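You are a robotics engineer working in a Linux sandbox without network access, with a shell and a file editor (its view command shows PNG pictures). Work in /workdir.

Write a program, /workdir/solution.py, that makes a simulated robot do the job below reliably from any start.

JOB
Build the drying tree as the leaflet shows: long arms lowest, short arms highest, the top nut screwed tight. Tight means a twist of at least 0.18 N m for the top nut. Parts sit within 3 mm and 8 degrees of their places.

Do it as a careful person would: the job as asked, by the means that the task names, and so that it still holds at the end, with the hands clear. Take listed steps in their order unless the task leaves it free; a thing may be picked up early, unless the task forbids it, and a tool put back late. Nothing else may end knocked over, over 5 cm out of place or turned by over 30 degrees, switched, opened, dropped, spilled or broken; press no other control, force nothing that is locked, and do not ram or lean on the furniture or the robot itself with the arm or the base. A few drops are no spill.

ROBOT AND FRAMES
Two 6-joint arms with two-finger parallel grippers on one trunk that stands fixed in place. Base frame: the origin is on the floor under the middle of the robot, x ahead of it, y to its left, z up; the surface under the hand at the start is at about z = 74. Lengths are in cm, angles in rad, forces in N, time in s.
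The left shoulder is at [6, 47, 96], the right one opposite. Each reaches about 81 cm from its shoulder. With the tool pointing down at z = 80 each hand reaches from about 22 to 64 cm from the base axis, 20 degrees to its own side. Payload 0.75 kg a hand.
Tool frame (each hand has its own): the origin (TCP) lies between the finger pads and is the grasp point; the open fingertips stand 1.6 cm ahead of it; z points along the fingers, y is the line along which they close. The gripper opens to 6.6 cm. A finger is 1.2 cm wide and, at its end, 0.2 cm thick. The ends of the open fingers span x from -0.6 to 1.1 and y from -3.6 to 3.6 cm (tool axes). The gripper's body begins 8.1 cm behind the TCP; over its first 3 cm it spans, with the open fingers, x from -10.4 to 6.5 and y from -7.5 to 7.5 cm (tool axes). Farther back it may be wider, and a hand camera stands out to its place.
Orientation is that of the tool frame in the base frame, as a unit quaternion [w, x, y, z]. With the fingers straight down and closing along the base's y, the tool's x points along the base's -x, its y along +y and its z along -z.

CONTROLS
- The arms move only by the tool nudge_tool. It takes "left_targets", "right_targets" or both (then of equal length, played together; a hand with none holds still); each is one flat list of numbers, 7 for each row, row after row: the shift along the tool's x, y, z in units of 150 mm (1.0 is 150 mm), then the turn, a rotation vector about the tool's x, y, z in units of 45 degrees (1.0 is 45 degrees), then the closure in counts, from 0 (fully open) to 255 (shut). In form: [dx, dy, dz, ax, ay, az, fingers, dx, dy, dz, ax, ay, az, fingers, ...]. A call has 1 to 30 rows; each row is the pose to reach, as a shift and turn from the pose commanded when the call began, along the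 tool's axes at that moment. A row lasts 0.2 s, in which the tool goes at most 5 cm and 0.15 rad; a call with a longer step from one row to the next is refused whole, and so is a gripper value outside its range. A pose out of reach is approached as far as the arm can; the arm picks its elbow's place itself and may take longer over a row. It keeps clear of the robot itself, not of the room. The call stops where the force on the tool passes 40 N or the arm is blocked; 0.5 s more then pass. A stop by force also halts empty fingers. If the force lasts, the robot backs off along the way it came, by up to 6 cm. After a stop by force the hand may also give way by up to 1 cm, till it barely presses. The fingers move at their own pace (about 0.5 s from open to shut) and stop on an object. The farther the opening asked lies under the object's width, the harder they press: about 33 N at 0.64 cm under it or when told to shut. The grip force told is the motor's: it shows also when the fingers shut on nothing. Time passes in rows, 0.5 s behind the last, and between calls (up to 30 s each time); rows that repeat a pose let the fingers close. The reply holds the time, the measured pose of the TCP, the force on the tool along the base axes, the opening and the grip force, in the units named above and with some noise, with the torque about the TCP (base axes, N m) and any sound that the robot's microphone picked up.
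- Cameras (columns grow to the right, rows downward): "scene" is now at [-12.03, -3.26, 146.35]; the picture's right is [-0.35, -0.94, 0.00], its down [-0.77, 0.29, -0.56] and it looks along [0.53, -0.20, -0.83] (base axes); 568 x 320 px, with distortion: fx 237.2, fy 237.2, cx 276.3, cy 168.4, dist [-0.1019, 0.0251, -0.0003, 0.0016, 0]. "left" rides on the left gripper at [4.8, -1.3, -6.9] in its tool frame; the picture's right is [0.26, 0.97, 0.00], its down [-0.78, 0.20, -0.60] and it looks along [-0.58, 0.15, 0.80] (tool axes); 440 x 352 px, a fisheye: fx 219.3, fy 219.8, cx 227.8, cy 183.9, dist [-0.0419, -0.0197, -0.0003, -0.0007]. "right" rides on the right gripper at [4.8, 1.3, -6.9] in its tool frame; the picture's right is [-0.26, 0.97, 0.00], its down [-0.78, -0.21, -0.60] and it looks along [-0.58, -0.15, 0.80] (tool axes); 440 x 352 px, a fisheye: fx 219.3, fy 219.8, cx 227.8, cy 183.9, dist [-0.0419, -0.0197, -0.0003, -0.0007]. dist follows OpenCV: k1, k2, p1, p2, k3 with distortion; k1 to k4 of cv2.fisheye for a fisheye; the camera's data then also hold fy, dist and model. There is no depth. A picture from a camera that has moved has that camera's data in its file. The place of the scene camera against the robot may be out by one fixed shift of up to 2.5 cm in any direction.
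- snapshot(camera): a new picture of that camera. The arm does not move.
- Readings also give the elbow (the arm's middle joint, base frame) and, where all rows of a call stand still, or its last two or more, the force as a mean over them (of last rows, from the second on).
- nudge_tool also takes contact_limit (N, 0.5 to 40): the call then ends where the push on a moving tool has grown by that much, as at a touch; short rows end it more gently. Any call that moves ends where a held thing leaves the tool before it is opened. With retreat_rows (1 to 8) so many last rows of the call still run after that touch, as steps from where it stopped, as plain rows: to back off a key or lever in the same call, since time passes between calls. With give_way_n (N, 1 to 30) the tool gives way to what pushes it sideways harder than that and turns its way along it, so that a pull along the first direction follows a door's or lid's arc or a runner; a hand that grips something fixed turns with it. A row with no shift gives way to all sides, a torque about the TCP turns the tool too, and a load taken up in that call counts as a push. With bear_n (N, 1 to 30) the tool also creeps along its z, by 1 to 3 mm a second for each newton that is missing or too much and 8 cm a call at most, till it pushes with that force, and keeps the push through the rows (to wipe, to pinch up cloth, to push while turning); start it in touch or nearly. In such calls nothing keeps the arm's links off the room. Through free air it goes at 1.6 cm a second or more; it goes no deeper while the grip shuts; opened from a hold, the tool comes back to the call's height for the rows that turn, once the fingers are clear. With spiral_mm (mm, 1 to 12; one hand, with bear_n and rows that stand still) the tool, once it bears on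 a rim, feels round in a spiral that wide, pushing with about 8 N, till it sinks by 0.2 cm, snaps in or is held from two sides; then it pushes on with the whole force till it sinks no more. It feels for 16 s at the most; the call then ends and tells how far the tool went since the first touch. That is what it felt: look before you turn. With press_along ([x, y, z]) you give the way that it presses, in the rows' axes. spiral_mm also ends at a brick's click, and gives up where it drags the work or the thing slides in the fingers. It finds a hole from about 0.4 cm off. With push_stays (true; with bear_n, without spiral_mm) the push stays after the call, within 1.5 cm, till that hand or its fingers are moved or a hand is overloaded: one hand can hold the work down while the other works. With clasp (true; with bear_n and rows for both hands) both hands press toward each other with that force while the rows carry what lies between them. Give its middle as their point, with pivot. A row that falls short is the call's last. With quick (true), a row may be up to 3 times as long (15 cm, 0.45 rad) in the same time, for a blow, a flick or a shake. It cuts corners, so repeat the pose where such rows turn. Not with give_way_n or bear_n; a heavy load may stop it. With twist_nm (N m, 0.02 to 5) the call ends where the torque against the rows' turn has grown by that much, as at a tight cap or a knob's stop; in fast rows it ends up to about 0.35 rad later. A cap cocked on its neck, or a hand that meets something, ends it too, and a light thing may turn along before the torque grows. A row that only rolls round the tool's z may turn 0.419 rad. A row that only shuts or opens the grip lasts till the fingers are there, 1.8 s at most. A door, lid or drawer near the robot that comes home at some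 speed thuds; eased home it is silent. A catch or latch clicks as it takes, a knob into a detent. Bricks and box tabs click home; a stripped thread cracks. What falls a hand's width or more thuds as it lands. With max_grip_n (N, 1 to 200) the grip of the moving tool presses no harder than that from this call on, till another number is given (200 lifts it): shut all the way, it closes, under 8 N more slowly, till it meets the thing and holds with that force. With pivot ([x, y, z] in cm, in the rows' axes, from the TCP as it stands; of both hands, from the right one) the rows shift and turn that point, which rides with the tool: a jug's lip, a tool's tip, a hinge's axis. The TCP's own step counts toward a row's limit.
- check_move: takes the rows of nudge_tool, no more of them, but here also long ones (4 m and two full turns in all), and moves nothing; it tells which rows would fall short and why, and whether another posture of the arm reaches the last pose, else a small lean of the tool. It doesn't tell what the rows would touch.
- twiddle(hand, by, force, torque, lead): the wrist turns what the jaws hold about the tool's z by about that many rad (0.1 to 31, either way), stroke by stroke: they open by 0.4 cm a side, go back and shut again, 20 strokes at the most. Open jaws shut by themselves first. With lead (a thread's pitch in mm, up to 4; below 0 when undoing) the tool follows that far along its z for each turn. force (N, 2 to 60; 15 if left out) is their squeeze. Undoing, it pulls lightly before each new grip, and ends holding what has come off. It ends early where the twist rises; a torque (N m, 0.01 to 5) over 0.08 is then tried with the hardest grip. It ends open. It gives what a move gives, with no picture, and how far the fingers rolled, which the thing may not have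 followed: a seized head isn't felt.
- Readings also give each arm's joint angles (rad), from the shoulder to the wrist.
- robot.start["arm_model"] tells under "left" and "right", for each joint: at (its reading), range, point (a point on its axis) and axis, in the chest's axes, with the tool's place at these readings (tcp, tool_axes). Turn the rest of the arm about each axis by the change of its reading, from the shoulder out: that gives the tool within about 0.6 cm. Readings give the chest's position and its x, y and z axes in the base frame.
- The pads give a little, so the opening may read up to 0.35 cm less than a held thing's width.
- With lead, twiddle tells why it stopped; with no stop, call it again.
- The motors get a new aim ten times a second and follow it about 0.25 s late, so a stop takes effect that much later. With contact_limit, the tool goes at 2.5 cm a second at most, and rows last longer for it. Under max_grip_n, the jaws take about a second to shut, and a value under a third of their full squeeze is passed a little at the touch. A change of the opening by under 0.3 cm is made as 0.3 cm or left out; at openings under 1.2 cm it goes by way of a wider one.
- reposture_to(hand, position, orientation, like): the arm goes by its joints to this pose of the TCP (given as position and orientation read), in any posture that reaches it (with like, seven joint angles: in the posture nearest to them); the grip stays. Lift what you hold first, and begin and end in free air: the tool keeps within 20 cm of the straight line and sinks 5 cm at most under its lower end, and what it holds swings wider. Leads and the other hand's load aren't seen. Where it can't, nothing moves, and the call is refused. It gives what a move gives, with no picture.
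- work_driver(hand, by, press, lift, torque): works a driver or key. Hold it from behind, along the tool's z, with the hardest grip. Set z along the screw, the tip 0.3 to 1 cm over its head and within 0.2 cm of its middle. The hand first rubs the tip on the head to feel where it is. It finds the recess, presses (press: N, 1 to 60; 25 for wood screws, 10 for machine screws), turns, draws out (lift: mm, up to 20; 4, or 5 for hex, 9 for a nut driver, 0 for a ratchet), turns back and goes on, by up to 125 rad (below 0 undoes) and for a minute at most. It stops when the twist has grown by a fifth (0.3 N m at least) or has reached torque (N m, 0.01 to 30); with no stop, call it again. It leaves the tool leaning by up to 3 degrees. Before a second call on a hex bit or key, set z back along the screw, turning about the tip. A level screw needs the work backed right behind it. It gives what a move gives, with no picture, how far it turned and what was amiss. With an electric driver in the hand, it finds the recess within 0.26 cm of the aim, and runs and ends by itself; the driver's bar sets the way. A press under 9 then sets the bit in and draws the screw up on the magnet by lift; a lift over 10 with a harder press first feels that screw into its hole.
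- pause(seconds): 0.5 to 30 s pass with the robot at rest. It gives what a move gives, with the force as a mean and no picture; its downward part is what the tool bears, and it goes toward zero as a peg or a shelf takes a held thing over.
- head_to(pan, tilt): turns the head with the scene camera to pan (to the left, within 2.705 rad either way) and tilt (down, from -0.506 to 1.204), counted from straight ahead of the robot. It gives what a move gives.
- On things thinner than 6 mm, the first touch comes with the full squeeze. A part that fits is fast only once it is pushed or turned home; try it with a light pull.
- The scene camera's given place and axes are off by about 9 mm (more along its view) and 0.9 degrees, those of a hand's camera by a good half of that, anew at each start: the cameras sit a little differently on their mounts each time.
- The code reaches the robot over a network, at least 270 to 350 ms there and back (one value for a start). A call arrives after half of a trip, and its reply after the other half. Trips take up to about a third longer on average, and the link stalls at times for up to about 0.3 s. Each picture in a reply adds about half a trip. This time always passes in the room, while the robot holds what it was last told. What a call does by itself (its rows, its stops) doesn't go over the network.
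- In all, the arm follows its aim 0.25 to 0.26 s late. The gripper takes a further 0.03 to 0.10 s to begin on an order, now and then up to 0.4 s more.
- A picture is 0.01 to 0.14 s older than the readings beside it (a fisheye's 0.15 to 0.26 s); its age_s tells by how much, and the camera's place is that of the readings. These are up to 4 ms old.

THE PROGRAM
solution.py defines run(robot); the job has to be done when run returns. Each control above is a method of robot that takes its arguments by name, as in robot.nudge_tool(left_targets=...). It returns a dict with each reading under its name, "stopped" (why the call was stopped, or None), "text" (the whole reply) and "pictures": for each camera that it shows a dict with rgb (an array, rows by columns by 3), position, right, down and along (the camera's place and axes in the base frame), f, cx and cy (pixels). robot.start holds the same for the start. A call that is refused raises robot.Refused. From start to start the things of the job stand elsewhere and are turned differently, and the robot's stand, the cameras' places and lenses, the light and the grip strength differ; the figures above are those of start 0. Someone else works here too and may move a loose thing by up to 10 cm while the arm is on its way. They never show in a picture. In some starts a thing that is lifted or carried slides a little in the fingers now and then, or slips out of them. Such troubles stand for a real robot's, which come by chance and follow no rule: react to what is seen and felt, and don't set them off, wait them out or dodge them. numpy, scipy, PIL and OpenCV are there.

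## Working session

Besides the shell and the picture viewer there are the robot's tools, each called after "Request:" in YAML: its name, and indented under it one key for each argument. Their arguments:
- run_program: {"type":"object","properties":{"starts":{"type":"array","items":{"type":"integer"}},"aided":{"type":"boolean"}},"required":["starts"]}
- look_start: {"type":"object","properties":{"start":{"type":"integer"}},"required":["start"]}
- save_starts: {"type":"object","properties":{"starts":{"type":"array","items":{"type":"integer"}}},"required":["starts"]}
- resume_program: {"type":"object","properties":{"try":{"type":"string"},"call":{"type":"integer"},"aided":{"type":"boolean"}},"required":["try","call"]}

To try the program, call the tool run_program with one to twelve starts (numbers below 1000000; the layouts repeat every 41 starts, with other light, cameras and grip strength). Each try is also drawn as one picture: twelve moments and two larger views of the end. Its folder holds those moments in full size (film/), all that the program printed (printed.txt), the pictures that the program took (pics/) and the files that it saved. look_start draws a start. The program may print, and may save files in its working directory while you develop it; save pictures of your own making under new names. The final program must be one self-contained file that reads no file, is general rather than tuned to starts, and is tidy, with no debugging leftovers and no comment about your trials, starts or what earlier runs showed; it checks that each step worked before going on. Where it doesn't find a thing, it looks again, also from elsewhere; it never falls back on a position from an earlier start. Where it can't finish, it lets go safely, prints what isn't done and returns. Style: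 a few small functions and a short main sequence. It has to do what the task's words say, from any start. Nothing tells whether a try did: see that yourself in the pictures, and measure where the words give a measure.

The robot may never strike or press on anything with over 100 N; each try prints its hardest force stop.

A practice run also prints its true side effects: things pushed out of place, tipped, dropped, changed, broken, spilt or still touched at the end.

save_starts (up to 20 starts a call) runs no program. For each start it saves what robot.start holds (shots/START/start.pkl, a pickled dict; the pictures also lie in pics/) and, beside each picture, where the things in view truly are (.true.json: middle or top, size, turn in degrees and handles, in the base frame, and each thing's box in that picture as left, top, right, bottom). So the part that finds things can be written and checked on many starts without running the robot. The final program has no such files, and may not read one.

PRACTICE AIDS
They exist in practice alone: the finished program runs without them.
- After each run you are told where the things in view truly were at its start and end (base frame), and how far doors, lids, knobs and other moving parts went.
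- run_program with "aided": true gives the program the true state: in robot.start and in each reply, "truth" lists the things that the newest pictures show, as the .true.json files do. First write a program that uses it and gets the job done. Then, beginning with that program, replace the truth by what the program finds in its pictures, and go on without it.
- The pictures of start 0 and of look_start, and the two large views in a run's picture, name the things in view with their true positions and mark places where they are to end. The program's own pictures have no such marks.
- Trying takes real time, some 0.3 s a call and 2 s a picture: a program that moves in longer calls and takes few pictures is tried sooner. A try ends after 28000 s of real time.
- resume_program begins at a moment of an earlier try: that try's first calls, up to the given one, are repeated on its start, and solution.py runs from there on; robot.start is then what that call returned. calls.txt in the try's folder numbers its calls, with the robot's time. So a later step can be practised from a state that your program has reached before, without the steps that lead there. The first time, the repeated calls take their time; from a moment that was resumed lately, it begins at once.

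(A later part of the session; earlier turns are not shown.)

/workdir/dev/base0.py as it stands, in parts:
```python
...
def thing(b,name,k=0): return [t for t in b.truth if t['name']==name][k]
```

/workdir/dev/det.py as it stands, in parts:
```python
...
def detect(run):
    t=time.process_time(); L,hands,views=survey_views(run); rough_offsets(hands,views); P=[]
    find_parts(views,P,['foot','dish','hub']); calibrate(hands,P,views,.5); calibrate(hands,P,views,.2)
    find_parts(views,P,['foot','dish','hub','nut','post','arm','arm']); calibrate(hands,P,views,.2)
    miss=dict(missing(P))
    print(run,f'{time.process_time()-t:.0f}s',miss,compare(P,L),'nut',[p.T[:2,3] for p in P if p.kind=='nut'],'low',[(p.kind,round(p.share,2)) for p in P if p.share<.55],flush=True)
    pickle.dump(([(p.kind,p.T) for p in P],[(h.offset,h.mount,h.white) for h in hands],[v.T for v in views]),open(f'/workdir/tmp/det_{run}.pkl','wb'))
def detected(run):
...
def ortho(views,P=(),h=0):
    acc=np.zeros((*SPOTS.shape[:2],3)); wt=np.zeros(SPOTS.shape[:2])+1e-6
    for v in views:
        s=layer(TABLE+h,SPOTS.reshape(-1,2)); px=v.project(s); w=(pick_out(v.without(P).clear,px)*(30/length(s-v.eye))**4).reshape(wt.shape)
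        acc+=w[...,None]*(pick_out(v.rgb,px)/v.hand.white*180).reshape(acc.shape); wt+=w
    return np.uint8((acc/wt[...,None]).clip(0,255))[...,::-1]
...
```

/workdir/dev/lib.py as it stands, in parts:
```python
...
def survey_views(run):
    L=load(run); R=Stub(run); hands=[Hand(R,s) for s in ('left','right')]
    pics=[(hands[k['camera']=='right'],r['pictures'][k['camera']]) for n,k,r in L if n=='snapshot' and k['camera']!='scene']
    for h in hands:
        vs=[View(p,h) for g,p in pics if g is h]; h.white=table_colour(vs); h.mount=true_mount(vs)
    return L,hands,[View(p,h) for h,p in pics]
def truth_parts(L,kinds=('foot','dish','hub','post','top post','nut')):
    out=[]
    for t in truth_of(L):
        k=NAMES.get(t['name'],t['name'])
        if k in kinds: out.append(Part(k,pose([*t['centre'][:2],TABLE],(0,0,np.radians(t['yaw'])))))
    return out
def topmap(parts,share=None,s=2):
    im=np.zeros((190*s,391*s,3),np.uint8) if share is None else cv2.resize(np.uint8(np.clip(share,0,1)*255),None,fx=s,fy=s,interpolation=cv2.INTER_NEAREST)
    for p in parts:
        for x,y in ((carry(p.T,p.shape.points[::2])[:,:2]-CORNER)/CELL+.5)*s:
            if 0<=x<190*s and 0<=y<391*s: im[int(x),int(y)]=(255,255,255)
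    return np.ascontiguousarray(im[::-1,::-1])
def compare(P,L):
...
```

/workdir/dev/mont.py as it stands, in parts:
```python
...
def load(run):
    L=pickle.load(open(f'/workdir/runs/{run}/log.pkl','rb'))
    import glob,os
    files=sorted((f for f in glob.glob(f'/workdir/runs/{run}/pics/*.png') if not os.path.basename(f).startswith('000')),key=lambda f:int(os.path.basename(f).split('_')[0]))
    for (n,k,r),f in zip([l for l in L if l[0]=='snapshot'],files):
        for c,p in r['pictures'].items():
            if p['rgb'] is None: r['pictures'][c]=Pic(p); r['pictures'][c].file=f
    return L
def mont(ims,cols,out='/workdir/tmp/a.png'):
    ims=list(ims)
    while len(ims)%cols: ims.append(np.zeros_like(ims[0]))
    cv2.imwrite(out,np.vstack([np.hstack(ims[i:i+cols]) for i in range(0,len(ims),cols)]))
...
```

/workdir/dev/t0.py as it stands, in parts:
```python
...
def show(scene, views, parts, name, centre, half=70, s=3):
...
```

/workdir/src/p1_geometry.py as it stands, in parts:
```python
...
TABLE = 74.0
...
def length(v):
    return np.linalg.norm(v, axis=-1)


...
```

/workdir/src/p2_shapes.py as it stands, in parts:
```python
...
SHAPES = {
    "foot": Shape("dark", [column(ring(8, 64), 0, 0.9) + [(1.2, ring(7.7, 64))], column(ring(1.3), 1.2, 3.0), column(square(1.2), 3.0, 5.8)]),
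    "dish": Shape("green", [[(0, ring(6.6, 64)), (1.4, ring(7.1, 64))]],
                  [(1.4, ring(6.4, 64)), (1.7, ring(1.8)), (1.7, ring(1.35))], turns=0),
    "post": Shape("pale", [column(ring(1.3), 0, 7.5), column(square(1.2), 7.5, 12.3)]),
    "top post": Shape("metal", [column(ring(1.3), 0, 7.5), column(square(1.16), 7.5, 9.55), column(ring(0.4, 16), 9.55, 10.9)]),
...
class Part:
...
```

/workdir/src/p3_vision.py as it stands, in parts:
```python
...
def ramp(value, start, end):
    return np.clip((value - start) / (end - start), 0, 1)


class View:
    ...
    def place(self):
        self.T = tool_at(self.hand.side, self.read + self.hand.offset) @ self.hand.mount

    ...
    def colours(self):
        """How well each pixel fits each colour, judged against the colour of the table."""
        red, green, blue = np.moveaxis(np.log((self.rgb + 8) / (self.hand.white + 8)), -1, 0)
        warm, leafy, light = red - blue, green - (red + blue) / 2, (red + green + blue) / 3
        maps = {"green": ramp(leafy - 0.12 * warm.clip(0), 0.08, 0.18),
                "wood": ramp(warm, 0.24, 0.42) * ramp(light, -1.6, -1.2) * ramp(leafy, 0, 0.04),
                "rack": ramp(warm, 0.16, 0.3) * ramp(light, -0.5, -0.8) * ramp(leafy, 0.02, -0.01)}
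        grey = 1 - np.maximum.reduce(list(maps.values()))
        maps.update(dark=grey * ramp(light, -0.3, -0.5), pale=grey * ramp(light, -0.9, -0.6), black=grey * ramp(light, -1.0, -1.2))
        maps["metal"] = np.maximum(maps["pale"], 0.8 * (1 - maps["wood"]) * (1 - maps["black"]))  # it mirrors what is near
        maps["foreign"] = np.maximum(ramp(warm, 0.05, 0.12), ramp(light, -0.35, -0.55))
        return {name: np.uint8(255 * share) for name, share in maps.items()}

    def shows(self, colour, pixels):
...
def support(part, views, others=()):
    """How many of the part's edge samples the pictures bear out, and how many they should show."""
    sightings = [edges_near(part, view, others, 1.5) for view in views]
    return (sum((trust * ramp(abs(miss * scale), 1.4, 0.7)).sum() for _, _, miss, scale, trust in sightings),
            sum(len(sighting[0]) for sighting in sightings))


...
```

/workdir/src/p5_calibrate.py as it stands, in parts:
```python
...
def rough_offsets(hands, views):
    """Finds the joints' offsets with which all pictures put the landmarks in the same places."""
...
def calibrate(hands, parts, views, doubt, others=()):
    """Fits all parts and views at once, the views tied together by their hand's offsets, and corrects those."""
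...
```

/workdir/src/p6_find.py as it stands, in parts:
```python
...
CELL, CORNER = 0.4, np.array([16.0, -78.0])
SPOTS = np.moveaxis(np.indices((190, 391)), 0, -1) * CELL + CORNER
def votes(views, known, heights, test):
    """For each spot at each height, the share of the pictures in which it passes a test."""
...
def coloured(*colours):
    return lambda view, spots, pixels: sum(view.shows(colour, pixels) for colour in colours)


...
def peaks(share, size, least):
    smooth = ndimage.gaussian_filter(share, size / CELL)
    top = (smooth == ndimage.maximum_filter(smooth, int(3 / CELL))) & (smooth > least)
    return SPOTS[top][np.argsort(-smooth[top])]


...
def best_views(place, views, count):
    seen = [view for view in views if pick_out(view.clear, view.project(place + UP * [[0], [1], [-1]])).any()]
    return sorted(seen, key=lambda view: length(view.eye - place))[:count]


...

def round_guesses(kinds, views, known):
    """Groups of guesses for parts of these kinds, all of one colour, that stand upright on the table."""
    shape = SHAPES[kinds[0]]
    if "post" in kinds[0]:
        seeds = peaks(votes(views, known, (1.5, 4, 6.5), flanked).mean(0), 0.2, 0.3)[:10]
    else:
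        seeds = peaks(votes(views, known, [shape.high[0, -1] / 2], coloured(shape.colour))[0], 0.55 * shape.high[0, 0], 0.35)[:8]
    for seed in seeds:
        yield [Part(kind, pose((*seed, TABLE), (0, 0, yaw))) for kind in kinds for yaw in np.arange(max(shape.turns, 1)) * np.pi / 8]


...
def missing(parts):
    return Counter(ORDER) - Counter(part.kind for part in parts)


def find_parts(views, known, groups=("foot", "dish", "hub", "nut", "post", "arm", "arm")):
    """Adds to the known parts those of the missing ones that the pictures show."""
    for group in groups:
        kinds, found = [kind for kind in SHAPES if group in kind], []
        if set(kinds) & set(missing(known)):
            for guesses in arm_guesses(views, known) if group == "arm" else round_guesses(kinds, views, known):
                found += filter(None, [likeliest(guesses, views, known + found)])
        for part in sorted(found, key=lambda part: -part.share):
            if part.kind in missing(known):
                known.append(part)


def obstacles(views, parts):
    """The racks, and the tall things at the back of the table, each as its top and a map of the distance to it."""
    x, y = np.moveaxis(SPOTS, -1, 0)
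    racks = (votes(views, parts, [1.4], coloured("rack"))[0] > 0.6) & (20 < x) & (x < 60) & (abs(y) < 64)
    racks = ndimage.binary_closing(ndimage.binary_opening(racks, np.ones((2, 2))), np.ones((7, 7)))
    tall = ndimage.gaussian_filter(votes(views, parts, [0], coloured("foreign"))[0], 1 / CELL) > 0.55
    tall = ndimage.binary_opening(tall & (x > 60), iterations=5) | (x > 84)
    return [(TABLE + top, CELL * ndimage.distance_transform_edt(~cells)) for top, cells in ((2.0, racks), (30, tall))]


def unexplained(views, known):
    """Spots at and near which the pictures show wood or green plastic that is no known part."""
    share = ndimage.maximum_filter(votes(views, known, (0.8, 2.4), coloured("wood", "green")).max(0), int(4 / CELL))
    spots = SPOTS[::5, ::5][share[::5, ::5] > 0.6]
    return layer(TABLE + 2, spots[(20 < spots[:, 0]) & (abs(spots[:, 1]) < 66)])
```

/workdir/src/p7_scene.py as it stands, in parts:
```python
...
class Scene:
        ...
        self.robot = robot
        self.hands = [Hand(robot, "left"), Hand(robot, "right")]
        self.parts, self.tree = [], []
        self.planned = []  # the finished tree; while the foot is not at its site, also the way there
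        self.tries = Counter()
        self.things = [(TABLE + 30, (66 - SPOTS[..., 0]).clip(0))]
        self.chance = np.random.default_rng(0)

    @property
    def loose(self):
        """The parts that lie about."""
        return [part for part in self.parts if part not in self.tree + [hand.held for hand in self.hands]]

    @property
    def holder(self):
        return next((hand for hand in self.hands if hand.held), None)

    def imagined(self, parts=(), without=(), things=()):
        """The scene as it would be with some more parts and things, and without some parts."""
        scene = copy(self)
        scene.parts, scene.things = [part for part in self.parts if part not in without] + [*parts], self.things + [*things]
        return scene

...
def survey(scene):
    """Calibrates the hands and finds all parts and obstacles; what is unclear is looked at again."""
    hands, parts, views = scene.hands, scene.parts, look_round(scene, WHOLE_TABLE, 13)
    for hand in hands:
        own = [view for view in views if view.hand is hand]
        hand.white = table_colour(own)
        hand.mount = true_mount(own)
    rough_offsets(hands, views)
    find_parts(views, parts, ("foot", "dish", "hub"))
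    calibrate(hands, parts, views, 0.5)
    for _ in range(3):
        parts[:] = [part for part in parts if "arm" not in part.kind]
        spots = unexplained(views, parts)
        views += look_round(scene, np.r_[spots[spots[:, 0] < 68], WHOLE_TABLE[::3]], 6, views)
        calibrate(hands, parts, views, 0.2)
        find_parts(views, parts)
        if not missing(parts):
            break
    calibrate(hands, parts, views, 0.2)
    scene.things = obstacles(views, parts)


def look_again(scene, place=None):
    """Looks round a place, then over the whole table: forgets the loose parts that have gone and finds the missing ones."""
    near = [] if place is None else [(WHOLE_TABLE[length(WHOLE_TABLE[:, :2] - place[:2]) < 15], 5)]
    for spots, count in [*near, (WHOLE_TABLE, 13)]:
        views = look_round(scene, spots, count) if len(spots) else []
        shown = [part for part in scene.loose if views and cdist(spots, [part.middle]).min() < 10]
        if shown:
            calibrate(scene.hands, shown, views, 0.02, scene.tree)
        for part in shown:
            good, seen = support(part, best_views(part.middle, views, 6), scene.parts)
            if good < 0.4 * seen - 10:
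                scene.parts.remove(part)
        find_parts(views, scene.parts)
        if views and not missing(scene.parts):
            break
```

View /workdir/tmp/a.png

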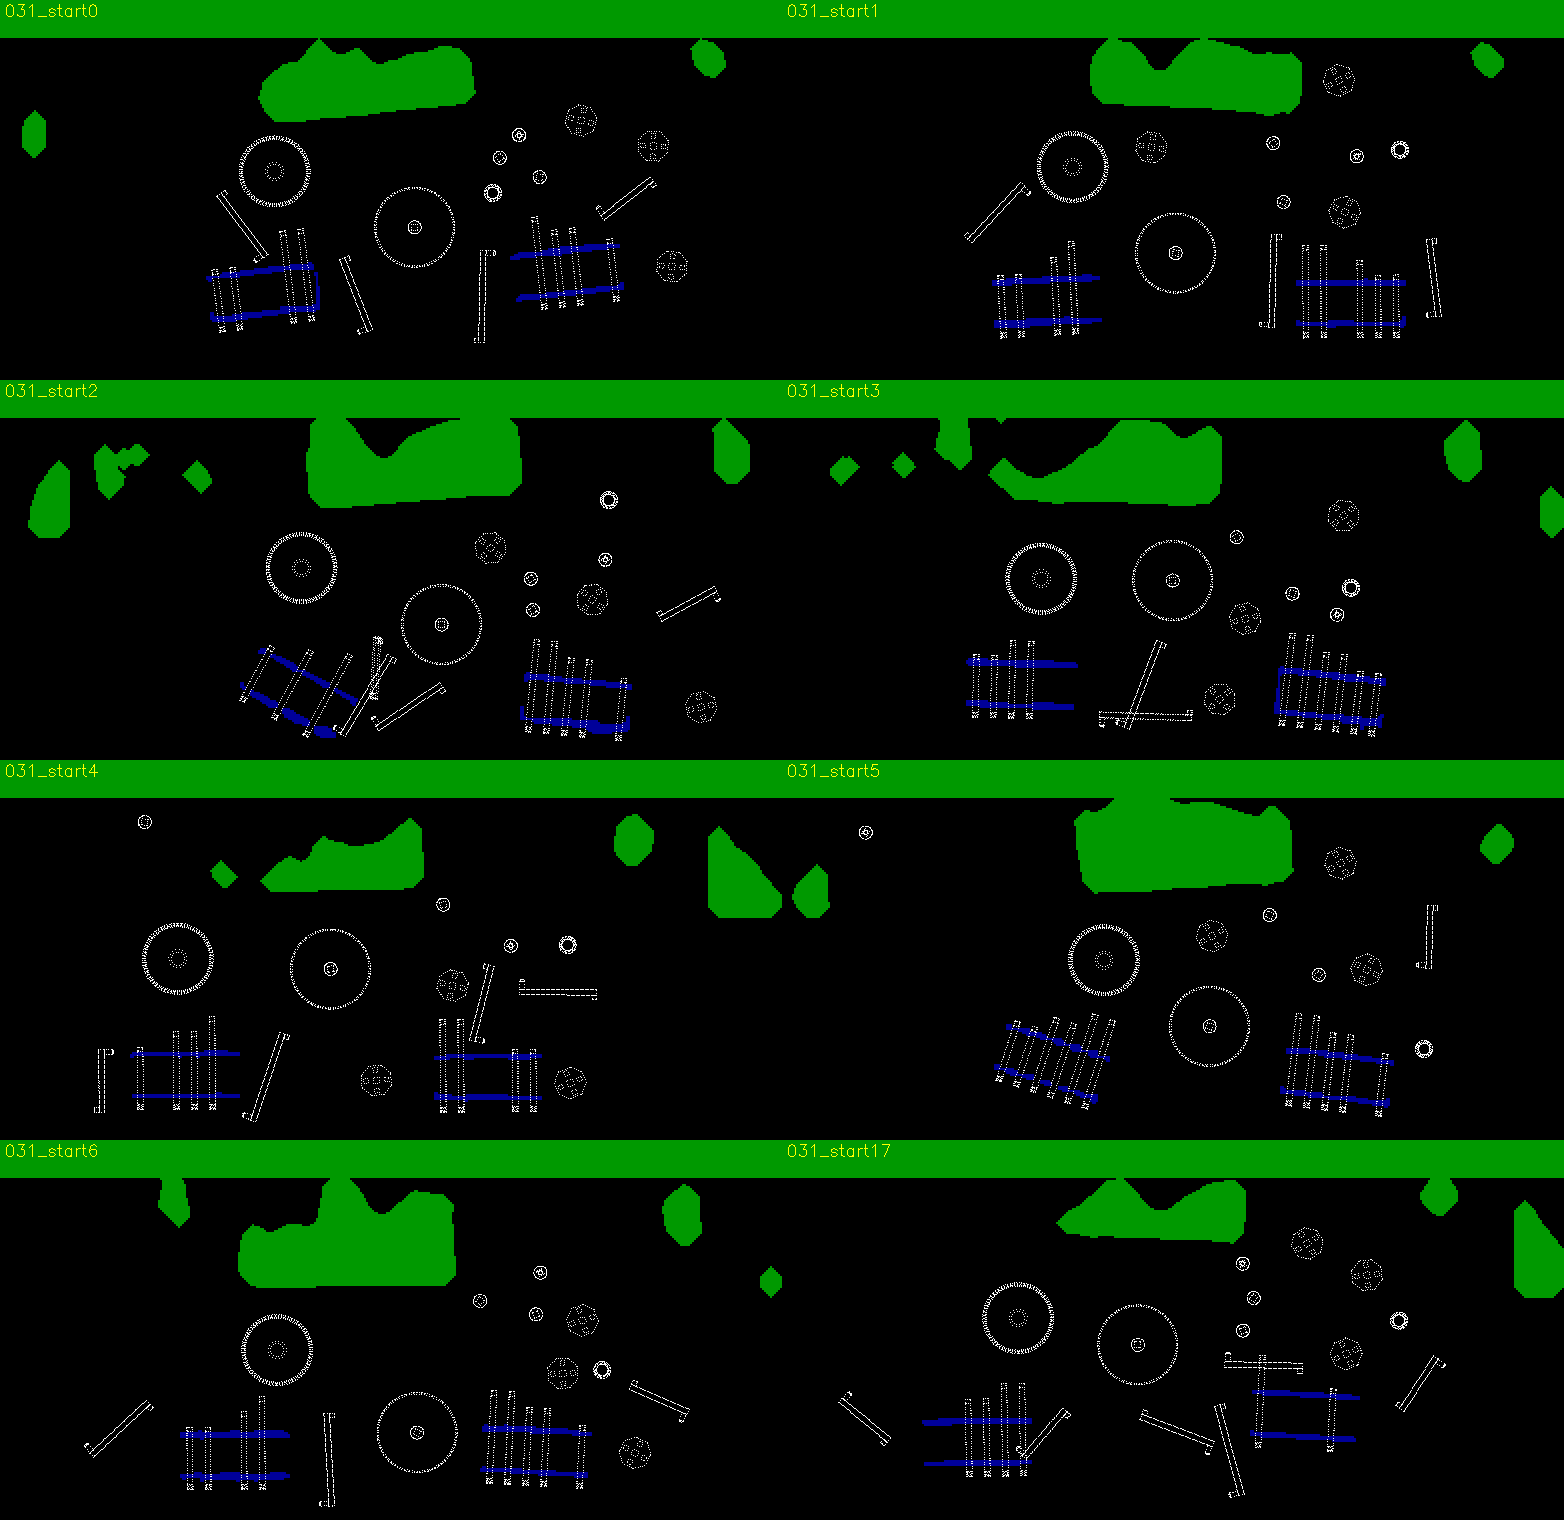

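```bash
cd /workdir/dev; cat > /workdir/tmp/q2.py <<'E'
import sys; sys.path.insert(0,'/workdir/dev')
from det import *
ims=[]
for s in (4,5):
    run=f'031_start{s}'; L,hands,views=survey_views(run); S=pickle.load(open(f'/workdir/runs/{run}/states.pkl','rb')); st=S[max(S)]
    for h,d in zip(hands,st['hands']): h.offset=d['offset']
    for v in views: v.place()
    P=[Part(*p) for p in st['parts']]
    ims.append(cv2.resize(np.ascontiguousarray(ortho(views,h=1.0)[::-1,::-1]),None,fx=3,fy=3,interpolation=cv2.INTER_CUBIC))
    for p in P:
        if 'post' in p.kind or p.kind=='nut': print(run,p.kind,p.T[:2,3],support(p,best_views(p.middle,views,8),P),[round(length(v.eye-p.middle)) for v in best_views(p.middle,views,8)])
    for t in truth_parts(L,('post','top post')): print('  true',t.kind,t.T[:2,3])
mont(ims,1)
E
python3 /workdir/tmp/q2.py
```

```text
031_start4 nut [ 54.82 -35.33] (np.float64(206.30183089344473), 756) [23, 25, 25, 26, 29, 31, 33, 38]
031_start4 top post [ 54.65 -23.96] (np.float64(587.1454082615603), 1270) [23, 23, 23, 24, 26, 30, 36, 37]
031_start4 post [ 62.87 -10.44] (np.float64(585.2363095193793), 1285) [32, 33, 35, 37, 43, 43, 45, 46]
031_start4 post [79.38 49.24] (np.float64(593.5588433192725), 1328) [36, 42, 44, 52, 60, 64, 65, 66]
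  true post [ 53.5 -10.3]
  true post [ 62.7 -10.6]
  true top post [ 54.3 -24.1]
031_start5 nut [ 33.99 -50.2 ] (np.float64(319.8841544376653), 809) [24, 26, 27, 27, 30, 30, 31, 36]
031_start5 post [ 48.8  -29.16] (np.float64(447.1285129625565), 1454) [22, 24, 25, 28, 28, 31, 33, 33]
031_start5 post [ 60.77 -19.35] (np.float64(675.9751713828261), 1306) [27, 27, 27, 33, 33, 40, 42, 43]
031_start5 top post [77.29 61.45] (np.float64(718.6264697131144), 1418) [34, 50, 59, 64, 73, 77, 87, 121]
  true post [ 48.3 -28.5]
  true post [ 60.2 -18.7]
  true top post [ 44.6 -23.1]
```

View /workdir/tmp/a.png

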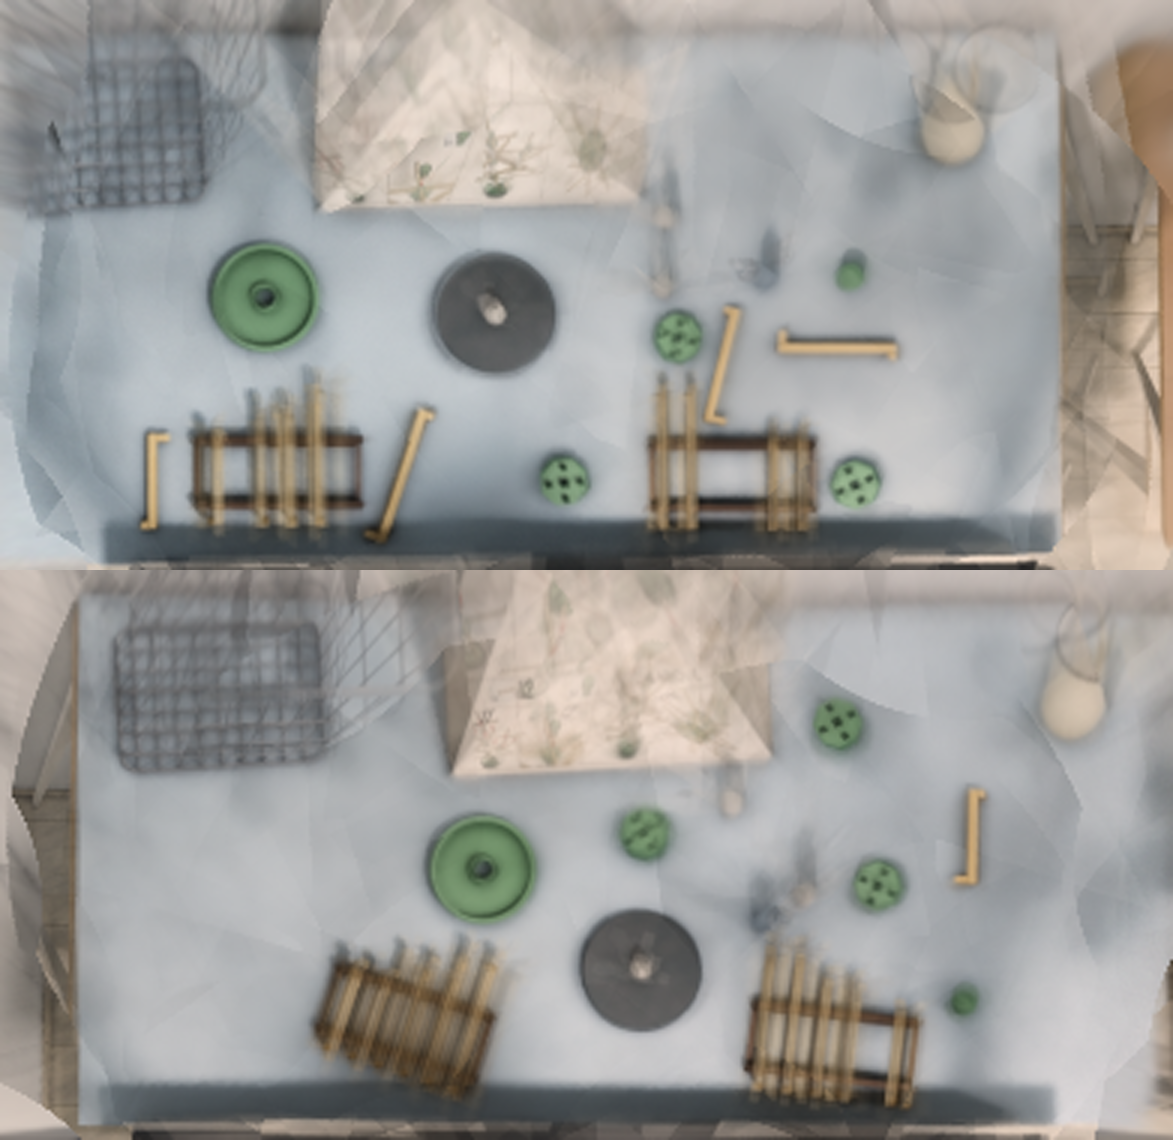

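```bash
cd /workdir/dev; cat >> lib.py <<'E'
def surveyed(run):
    L,hands,views=survey_views(run); S=pickle.load(open(f'/workdir/runs/{run}/states.pkl','rb')); st=S[max(S)]
    for h,d in zip(hands,st['hands']): h.offset=d['offset']
    for v in views: v.place()
    return L,hands,views,[Part(*p) for p in st['parts']]
E
cat > /workdir/tmp/q2.py <<'E'
import sys; sys.path.insert(0,'/workdir/dev')
from det import *
ims=[]
for s in (0,1,2,3,4,5,6,17):
    run=f'031_start{s}'; L,hands,views,P=surveyed(run); P=[p for p in P if p.kind in('foot','dish','hub')]
    for v in views:
        light=np.log((v.rgb+8)/(v.hand.white+8)).mean(2)
        busy=cv2.GaussianBlur(abs(light-cv2.GaussianBlur(light,(0,0),2)).clip(0,.06),(0,0),3)
        v.colours['busy']=np.uint8(255*ramp(busy,0.012,0.025))
    b=votes(views,P,[0],coloured('busy'))[0]; f=votes(views,P,[0],coloured('foreign'))[0]
    ims.append(topmap(P,np.stack([b,b,f],-1)))
mont(ims,2)
E
python3 /workdir/tmp/q2.py
```

```text
(no output)
```

View /workdir/tmp/a.png

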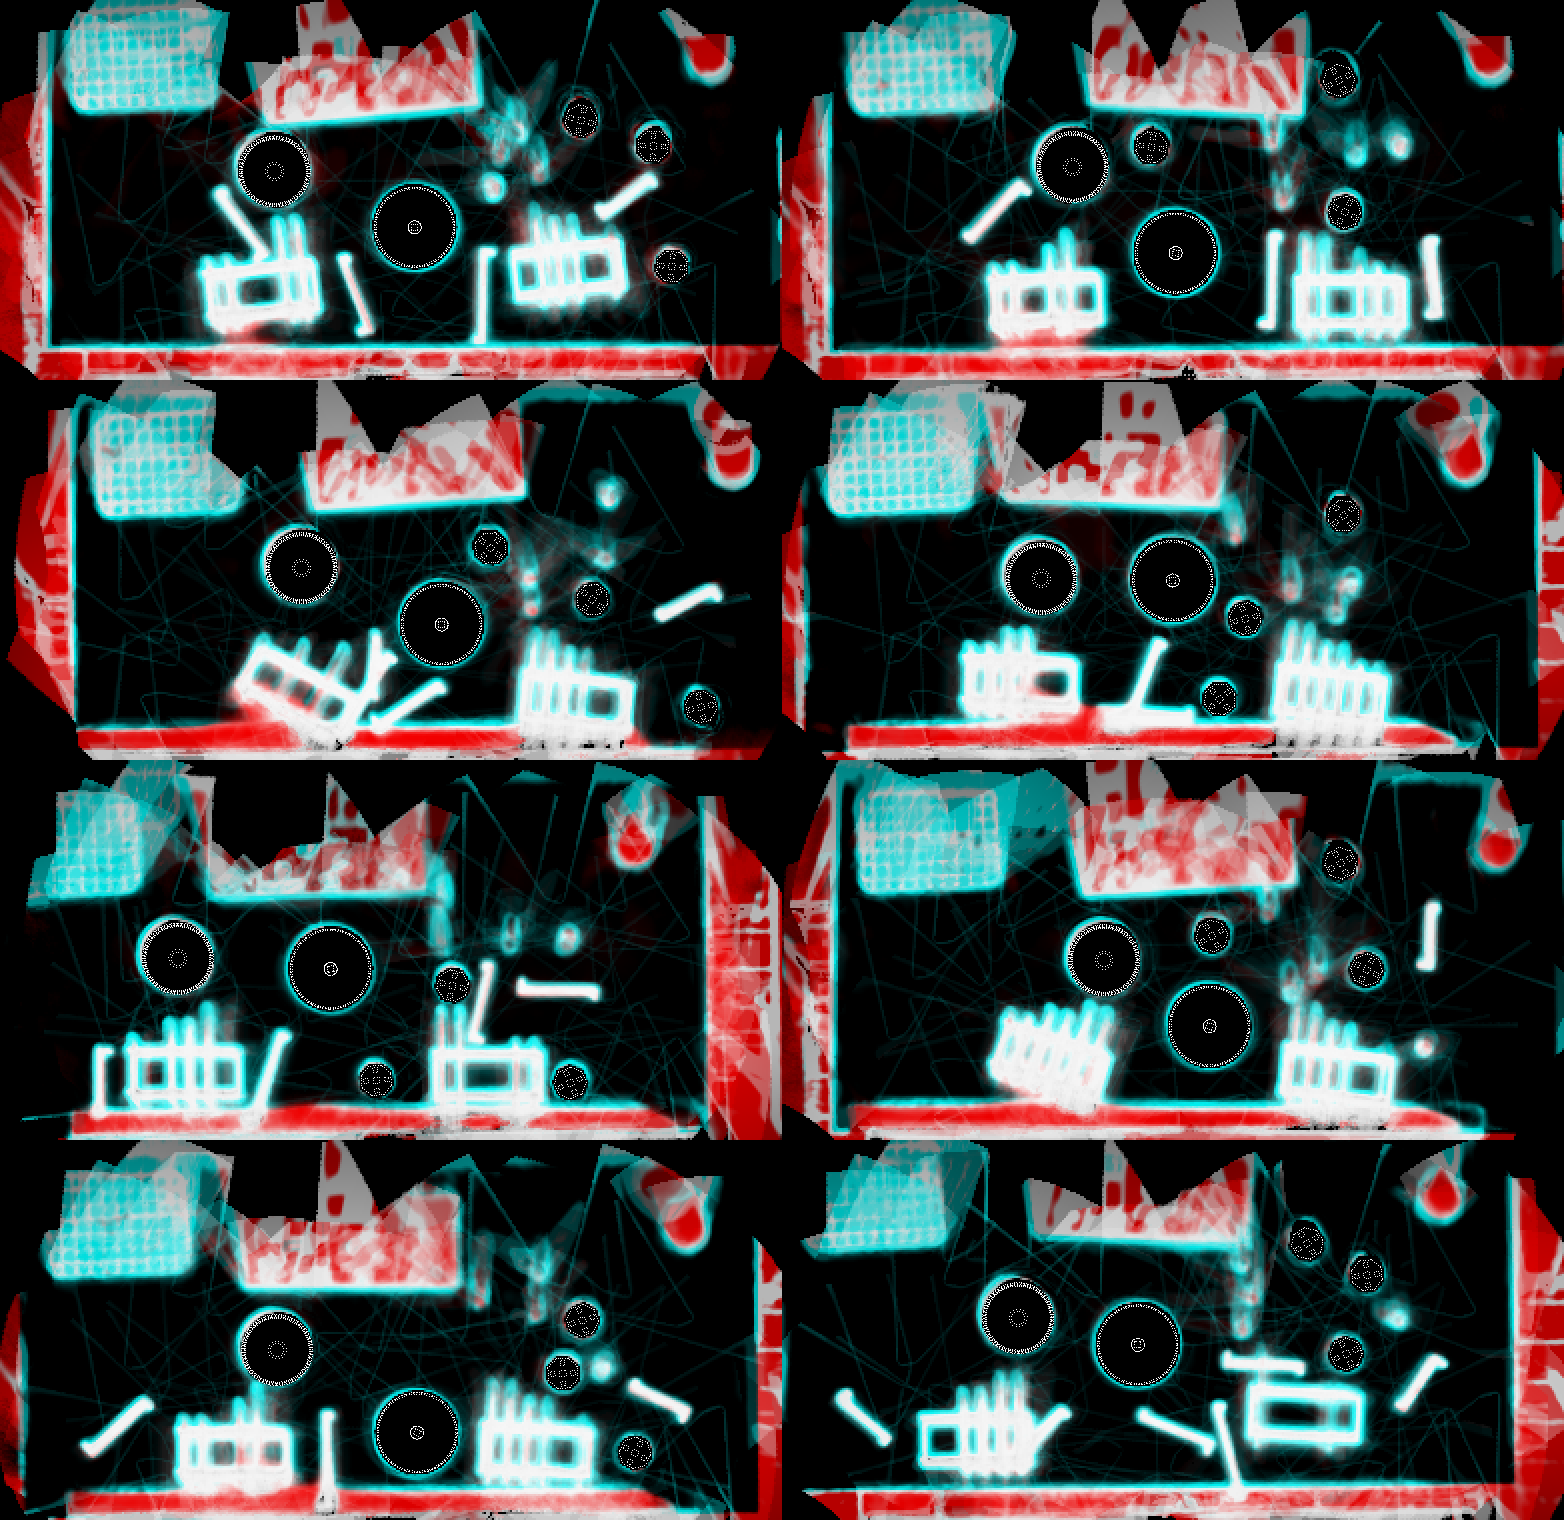

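```bash
cd /workdir; python3 - <<'E'
import re
def sub(f,a,b):
    s=open(f).read(); assert s.count(a)==1,(f,a,s.count(a)); open(f,'w').write(s.replace(a,b))
sub('src/p3_vision.py','''        maps["foreign"] = np.maximum(ramp(warm, 0.05, 0.12), ramp(light, -0.35, -0.55))
''','''        maps["foreign"] = np.maximum(ramp(warm, 0.05, 0.12), ramp(light, -0.35, -0.55))
        maps["mesh"] = ramp(cv2.GaussianBlur(abs(light - cv2.GaussianBlur(light, (0, 0), 2)).clip(0, 0.06), (0, 0), 3), 0.012, 0.025)
''')
s=open('src/p6_find.py').read()
a=s.index('def obstacles('); b=s.index('def unexplained(')
s=s[:a]+'''def obstacles(views, parts):
    """The racks, and the tall things at the back of the table, each as its top and a map of the distance to it."""
    def patches(colour, height, size, region):
        share = ndimage.gaussian_filter(votes(views, parts, [height], coloured(colour))[0], size / 20)
        return ndimage.binary_opening((share > 0.58) & region, np.ones((size, size)))

    x, y = np.moveaxis(SPOTS, -1, 0)
    rails, racks = patches("rack", 1.4, 2, (20 < x) & (x < 60) & (abs(y) < 64)), np.zeros(x.shape, np.uint8)
    groups, count = ndimage.label(ndimage.binary_dilation(rails, np.ones((27, 7))))
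    for group in range(1, count + 1):
        cv2.fillConvexPoly(racks, cv2.convexHull(np.argwhere(rails & (groups == group))[:, ::-1]), 1)
    tall = patches("foreign", 0, 9, x > 60) | patches("mesh", 0, 23, x > 58) | (x > 84)
    return [(TABLE + top, CELL * ndimage.distance_transform_edt(cells == 0)) for top, cells in ((2.0, racks), (30, tall))]


'''+s[b:]
open('src/p6_find.py','w').write(s)
sub('src/p6_find.py','''def round_guesses(kinds, views, known):
    """Groups of guesses for parts of these kinds, all of one colour, that stand upright on the table."""
    shape = SHAPES[kinds[0]]
    if "post" in kinds[0]:
        seeds = peaks(votes(views, known, (1.5, 4, 6.5), flanked).mean(0), 0.2, 0.3)[:10]
    else:
        seeds = peaks(votes(views, known, [shape.high[0, -1] / 2], coloured(shape.colour))[0], 0.55 * shape.high[0, 0], 0.35)[:8]
''','''def round_guesses(kinds, views, known, free):
    """Groups of guesses for parts of these kinds, all of one colour, that stand upright on a free part of the table."""
    shape = SHAPES[kinds[0]]
    if "post" in kinds[0]:
        seeds = peaks(free * votes(views, known, (1.5, 4, 6.5), flanked).mean(0), 0.2, 0.3)[:10]
    else:
        seeds = peaks(free * votes(views, known, [shape.high[0, -1] / 2], coloured(shape.colour))[0], 0.55 * shape.high[0, 0], 0.35)[:8]
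''')
sub('src/p6_find.py','''def find_parts(views, known, groups=("foot", "dish", "hub", "nut", "post", "arm", "arm")):
    """Adds to the known parts those of the missing ones that the pictures show."""''','''def find_parts(views, known, free=True, groups=("foot", "dish", "hub", "nut", "post", "arm", "arm")):
    """Adds to the known parts those of the missing ones that the pictures show."""''')
sub('src/p6_find.py','round_guesses(kinds, views, known):','round_guesses(kinds, views, known, free):')
sub('src/p7_scene.py','find_parts(views, parts, ("foot", "dish", "hub"))','find_parts(views, parts, groups=("foot", "dish", "hub"))')
sub('src/p7_scene.py','''        find_parts(views, parts)
''','''        scene.things = obstacles(views, parts)
        find_parts(views, parts, scene.free)
''')
sub('src/p7_scene.py','''        find_parts(views, scene.parts)
''','''        find_parts(views, scene.parts, scene.free)
''')
sub('src/p7_scene.py','''    @property
    def holder(self):''','''    @property
    def free(self):
        """The map of the spots that are not in or next to a tall thing."""
        return self.things[-1][1] > 1.5

    @property
    def holder(self):''')
E
cat > dev/det.py.new <<'E'
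from lib import *
def detect(run):
    t=time.process_time(); L,hands,views=survey_views(run); rough_offsets(hands,views); P=[]
    find_parts(views,P,groups=['foot','dish','hub']); calibrate(hands,P,views,.5); calibrate(hands,P,views,.2)
    things=obstacles(views,P); find_parts(views,P,things[-1][1]>1.5); calibrate(hands,P,views,.2); things=obstacles(views,P)
    miss=dict(missing(P))
    print(run,f'{time.process_time()-t:.0f}s',miss,compare(P,L),'nut',[p.T[:2,3] for p in P if p.kind=='nut'],'low',[(p.kind,round(p.share,2)) for p in P if p.share<.6],flush=True)
    pickle.dump(([(p.kind,p.T) for p in P],[(h.offset,h.mount,h.white) for h in hands],[v.T for v in views],things),open(f'/workdir/tmp/det_{run}.pkl','wb'))
def detected(run):
    L,hands,views=survey_views(run); P,H,V,things=pickle.load(open(f'/workdir/tmp/det_{run}.pkl','rb'))
    for h,d in zip(hands,H): h.offset,h.mount,h.white=d
    for v,T in zip(views,V): v.T=T
    return L,hands,views,[Part(*p) for p in P]
E
sed -n '/^def ortho/,$p' dev/det.py >> dev/det.py.new; mv dev/det.py.new dev/det.py
cd dev; export OMP_NUM_THREADS=1 OPENBLAS_NUM_THREADS=1; (python3 det.py 031_start{0,1,2,3} & python3 det.py 031_start{4,5,6,17}; wait)
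cat > /workdir/dev/maps.py <<'E'
from lib import *
ims=[]
for run in sys.argv[1:]:
    P,H,V,things=pickle.load(open(f'/workdir/tmp/det_{run}.pkl','rb'))
    im=topmap([Part(*p) for p in P],np.stack([things[0][1]<.01,things[1][1]<.01,0*things[0][1]],-1)*.6); cv2.putText(im,run,(4,16),0,.55,(0,255,255),1); ims.append(im)
mont(ims,2)
E
python3 maps.py 031_start{0,1,2,3,4,5,6,17}
```

```text
031_start0 48s {} [] nut [array([ 53.16, -20.33])] low []
031_start4 51s {} [] nut [array([ 54.82, -35.35])] low [('foot', np.float64(0.58)), ('hub', np.float64(0.59)), ('hub', np.float64(0.52))]
031_start1 56s {} [] nut [array([ 61.82, -45.36])] low []
031_start5 64s {} [] nut [array([ 33.96, -50.18])] low []
031_start2 57s {} [] nut [array([ 67.71, -43.51])] low [('short arm', np.float64(0.49))]
031_start6 56s {} [] nut [array([ 45.76, -42.28])] low []
031_start17 51s {} [] nut [array([ 55.67, -45.21])] low [('foot', np.float64(0.57)), ('short arm', np.float64(0.54))]
031_start3 73s {} [] nut [array([ 50.24, -35.55])] low [('nut', np.float64(0.58))]
```

View /workdir/tmp/a.png

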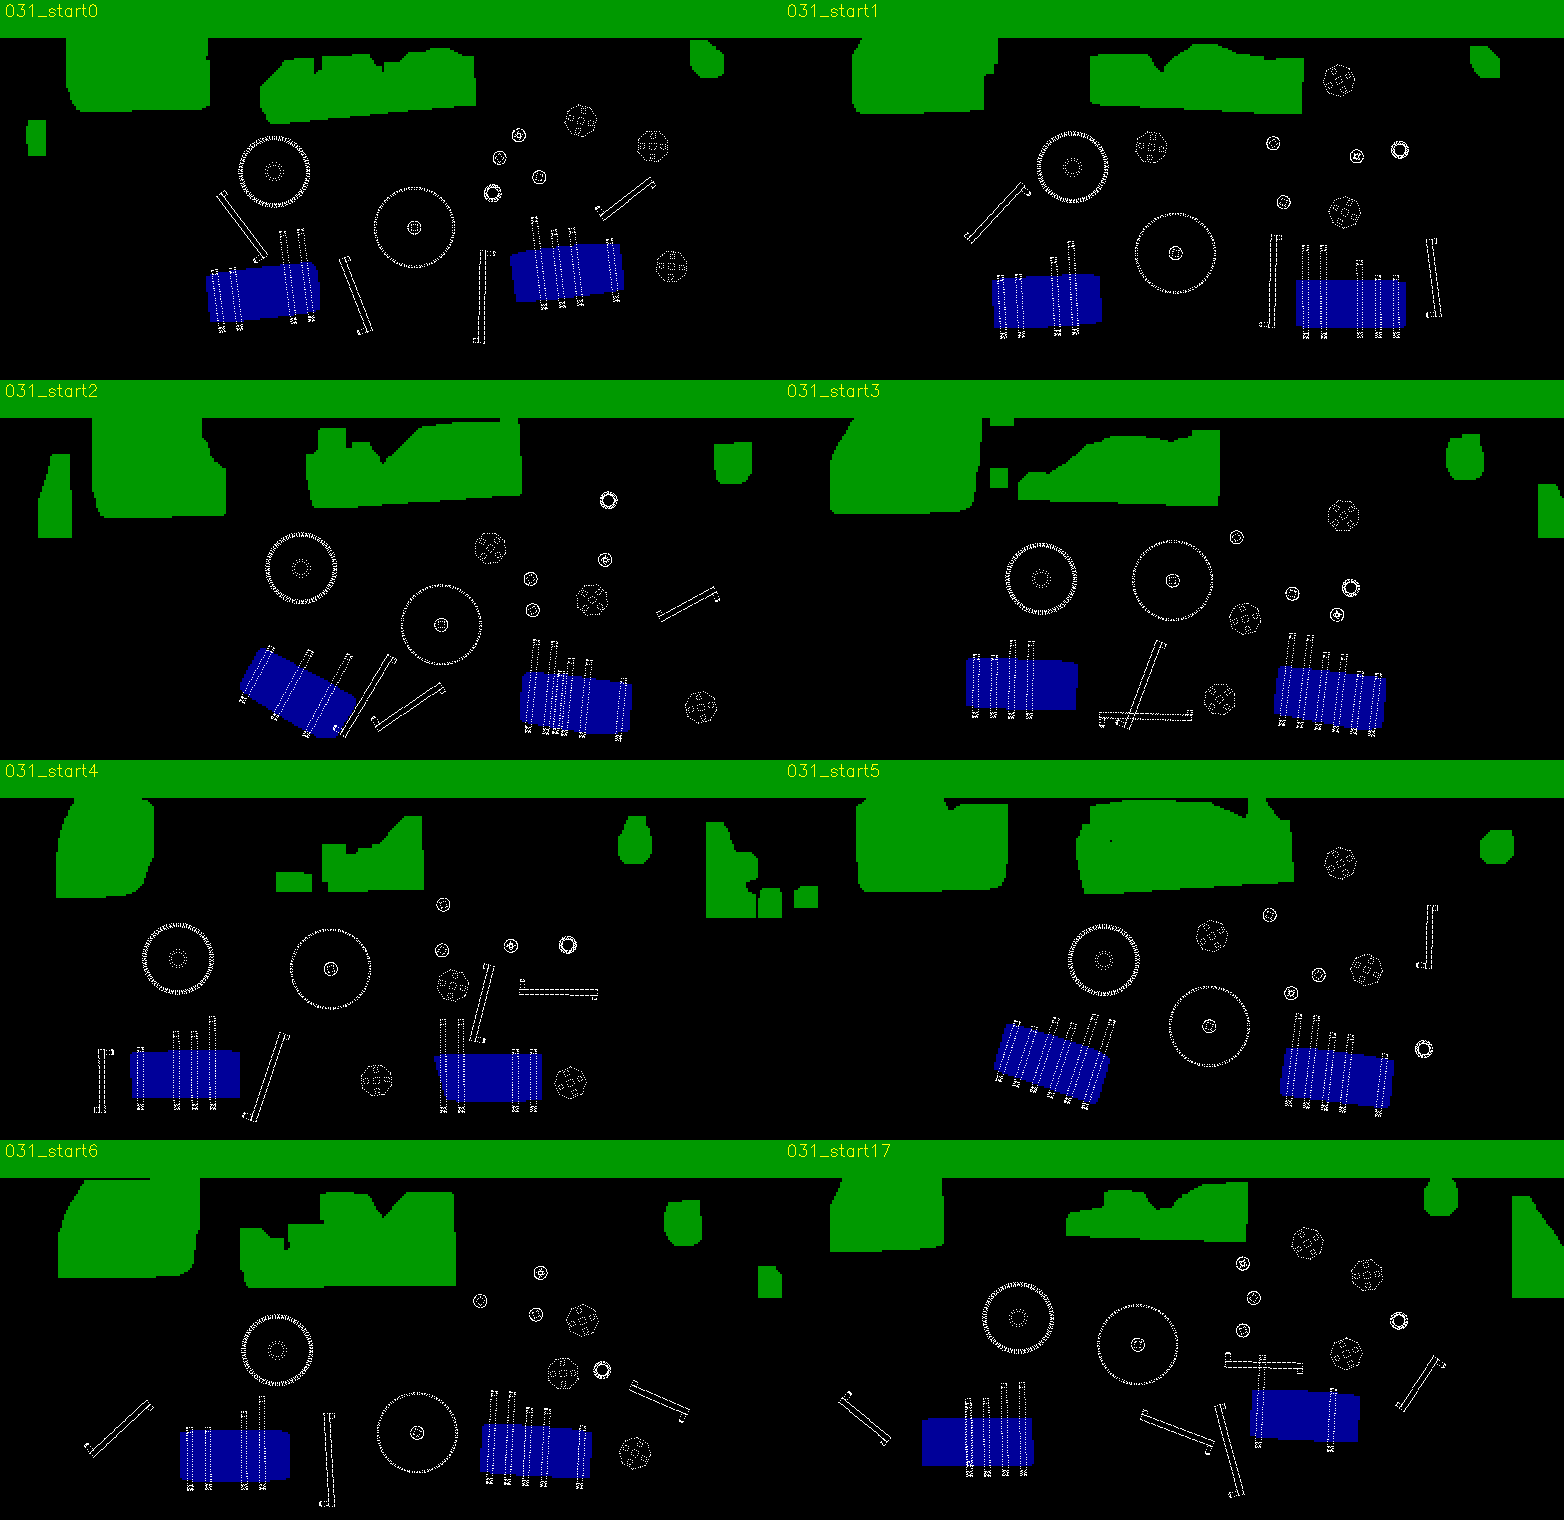

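```bash
cd /workdir; head -c 2500 tmp/mon.txt; echo ...; grep -c . tmp/mon.txt; tail -n 3 runs/031_start*/printed.txt | grep end; tail -3 runs/031_start0/calls.txt
```

```text
13:15:55 294 1
13:16:00 289 1
13:16:05 283 1
13:16:10 282 1
13:16:15 281 1
13:16:20 281 1
13:16:25 281 1
13:16:30 370 3
13:16:35 590 9
13:16:40 634 9
13:16:45 880 17
13:16:50 922 17
13:16:55 947 17
13:17:00 971 17
13:17:05 1005 17
13:17:10 1031 17
13:17:15 1123 17
13:17:20 1140 17
13:17:25 1197 17
13:17:31 1240 17
13:17:36 1264 17
13:17:41 1292 17
13:17:46 1420 17
13:17:51 1539 17
13:17:56 1596 17
13:18:01 1712 17
13:18:06 1745 17
13:18:11 1759 17
13:18:16 1776 17
13:18:21 1802 17
13:18:26 1823 17
13:18:31 1886 17
13:18:36 1978 17
13:18:41 1996 17
13:18:46 2038 17
13:18:51 2096 17
13:18:56 2145 17
13:19:01 2150 17
13:19:06 2152 17
13:19:11 2152 17
13:19:16 2157 17
13:19:22 2177 17
13:19:27 2189 17
13:19:32 2186 17
13:19:37 2187 17
13:19:42 2185 17
13:19:47 2186 17
13:19:52 2192 17
13:19:57 2191 17
13:20:02 2191 17
13:20:07 2192 17
13:20:13 2192 17
13:20:18 2193 17
13:20:23 2193 17
13:20:28 2193 17
13:20:33 2193 17
13:20:38 2189 17
13:20:43 2191 17
13:20:48 1971 16
13:20:53 1973 16
13:20:58 1965 15
13:21:03 1965 15
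13:21:09 1965 15
13:21:14 1965 15
13:21:19 1965 15
13:21:24 1965 15
13:21:29 1965 15
13:21:34 1514 13
13:21:39 1514 12
13:21:44 1496 11
13:21:49 1054 9
13:21:54 1046 7
13:21:59 375 4
13:22:04 373 3
13:22:09 359 1
13:22:14 358 1
13:22:19 357 1
13:22:24 357 1
13:22:29 357 1
13:22:34 357 1
13:22:39 357 1
13:22:44 357 1
13:22:49 357 1
13:22:54 357 1
13:22:59 357 1
13:23:04 357 1
13:23:09 352 1
13:23:14 352 1
13:23:19 349 1
13:23:24 349 1
13:23:29 349 1
13:23:34 349 1
13:23:39 327 1
13:23:44 321 1
13:23:49 324 1
13:23:54 324 1
13:23:59 324 1
13:24:04 324 1
13:24:09 324 1
13:24:14 316 1
13:24:19 309 1
13:24:24 310 1
13:24:29 308 1
13:24:34 312 1
13:24:39 313 1
13:24:44 314 1
13:24:49 314 1
13:24:55 394 1
13:25:00 383 1
13:25:05 366 1
13:25:10 438 1
13:25:15 394 1
13:25:20 368 1
13:25:25 363 1
13:25:30 358 1
13:25:35 720 2
13:25:40 730 2
13:25:45 389 1
13:25:50 371 1
13:25:55 357 1
13:26:00 345 1
13:26:05 346 1
13:26:10 347 1
13:26:15 807 3
13:26:20 804 3
13:26:25 786 3
13:26:30 789 3
13:26:35 789 3
13:26:40 790 3
13:26:45 790 3
13:26:50 791 3
13:26:55 792 3
13:27:00 792 3
13:27:05 792 3
13:27:10 795 3
13:27:15 814 3
13:27:20 834 3
13:27:25 841 3
13:27:30 841 3
13:27:35 842 3
13:27:40 842 3
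13:27:45 828 3
13:27:50 836 3
13:27:55 836 3
13:28:00 795 3
13:28:05 791 3
13:28:11 795 3
13:28:16 805 3
13:28:21 805 3
13:28:26 826 3
13:28:31 826 3
13:28:36 829 3
13:28:41 829 3
13:28:46 803 3
13:28:51 803 3
13:28:56 787 3
13:29:01 788 3
13:29:06 785 3
13:29:11 802...
175
[91] end; real 300 s, cpu 59 s, 291 MB
[92] end; real 298 s, cpu 58 s, 291 MB
[91] end; real 255 s, cpu 51 s, 291 MB
[90] end; real 312 s, cpu 65 s, 292 MB
[91] end; real 327 s, cpu 74 s, 292 MB
[92] end; real 301 s, cpu 57 s, 291 MB
[91] end; real 315 s, cpu 68 s, 292 MB
[91] end; real 301 s, cpu 59 s, 293 MB
89 194.3 s nudge_tool
90 194.6 s snapshot
91 199.8 s nudge_tool
```

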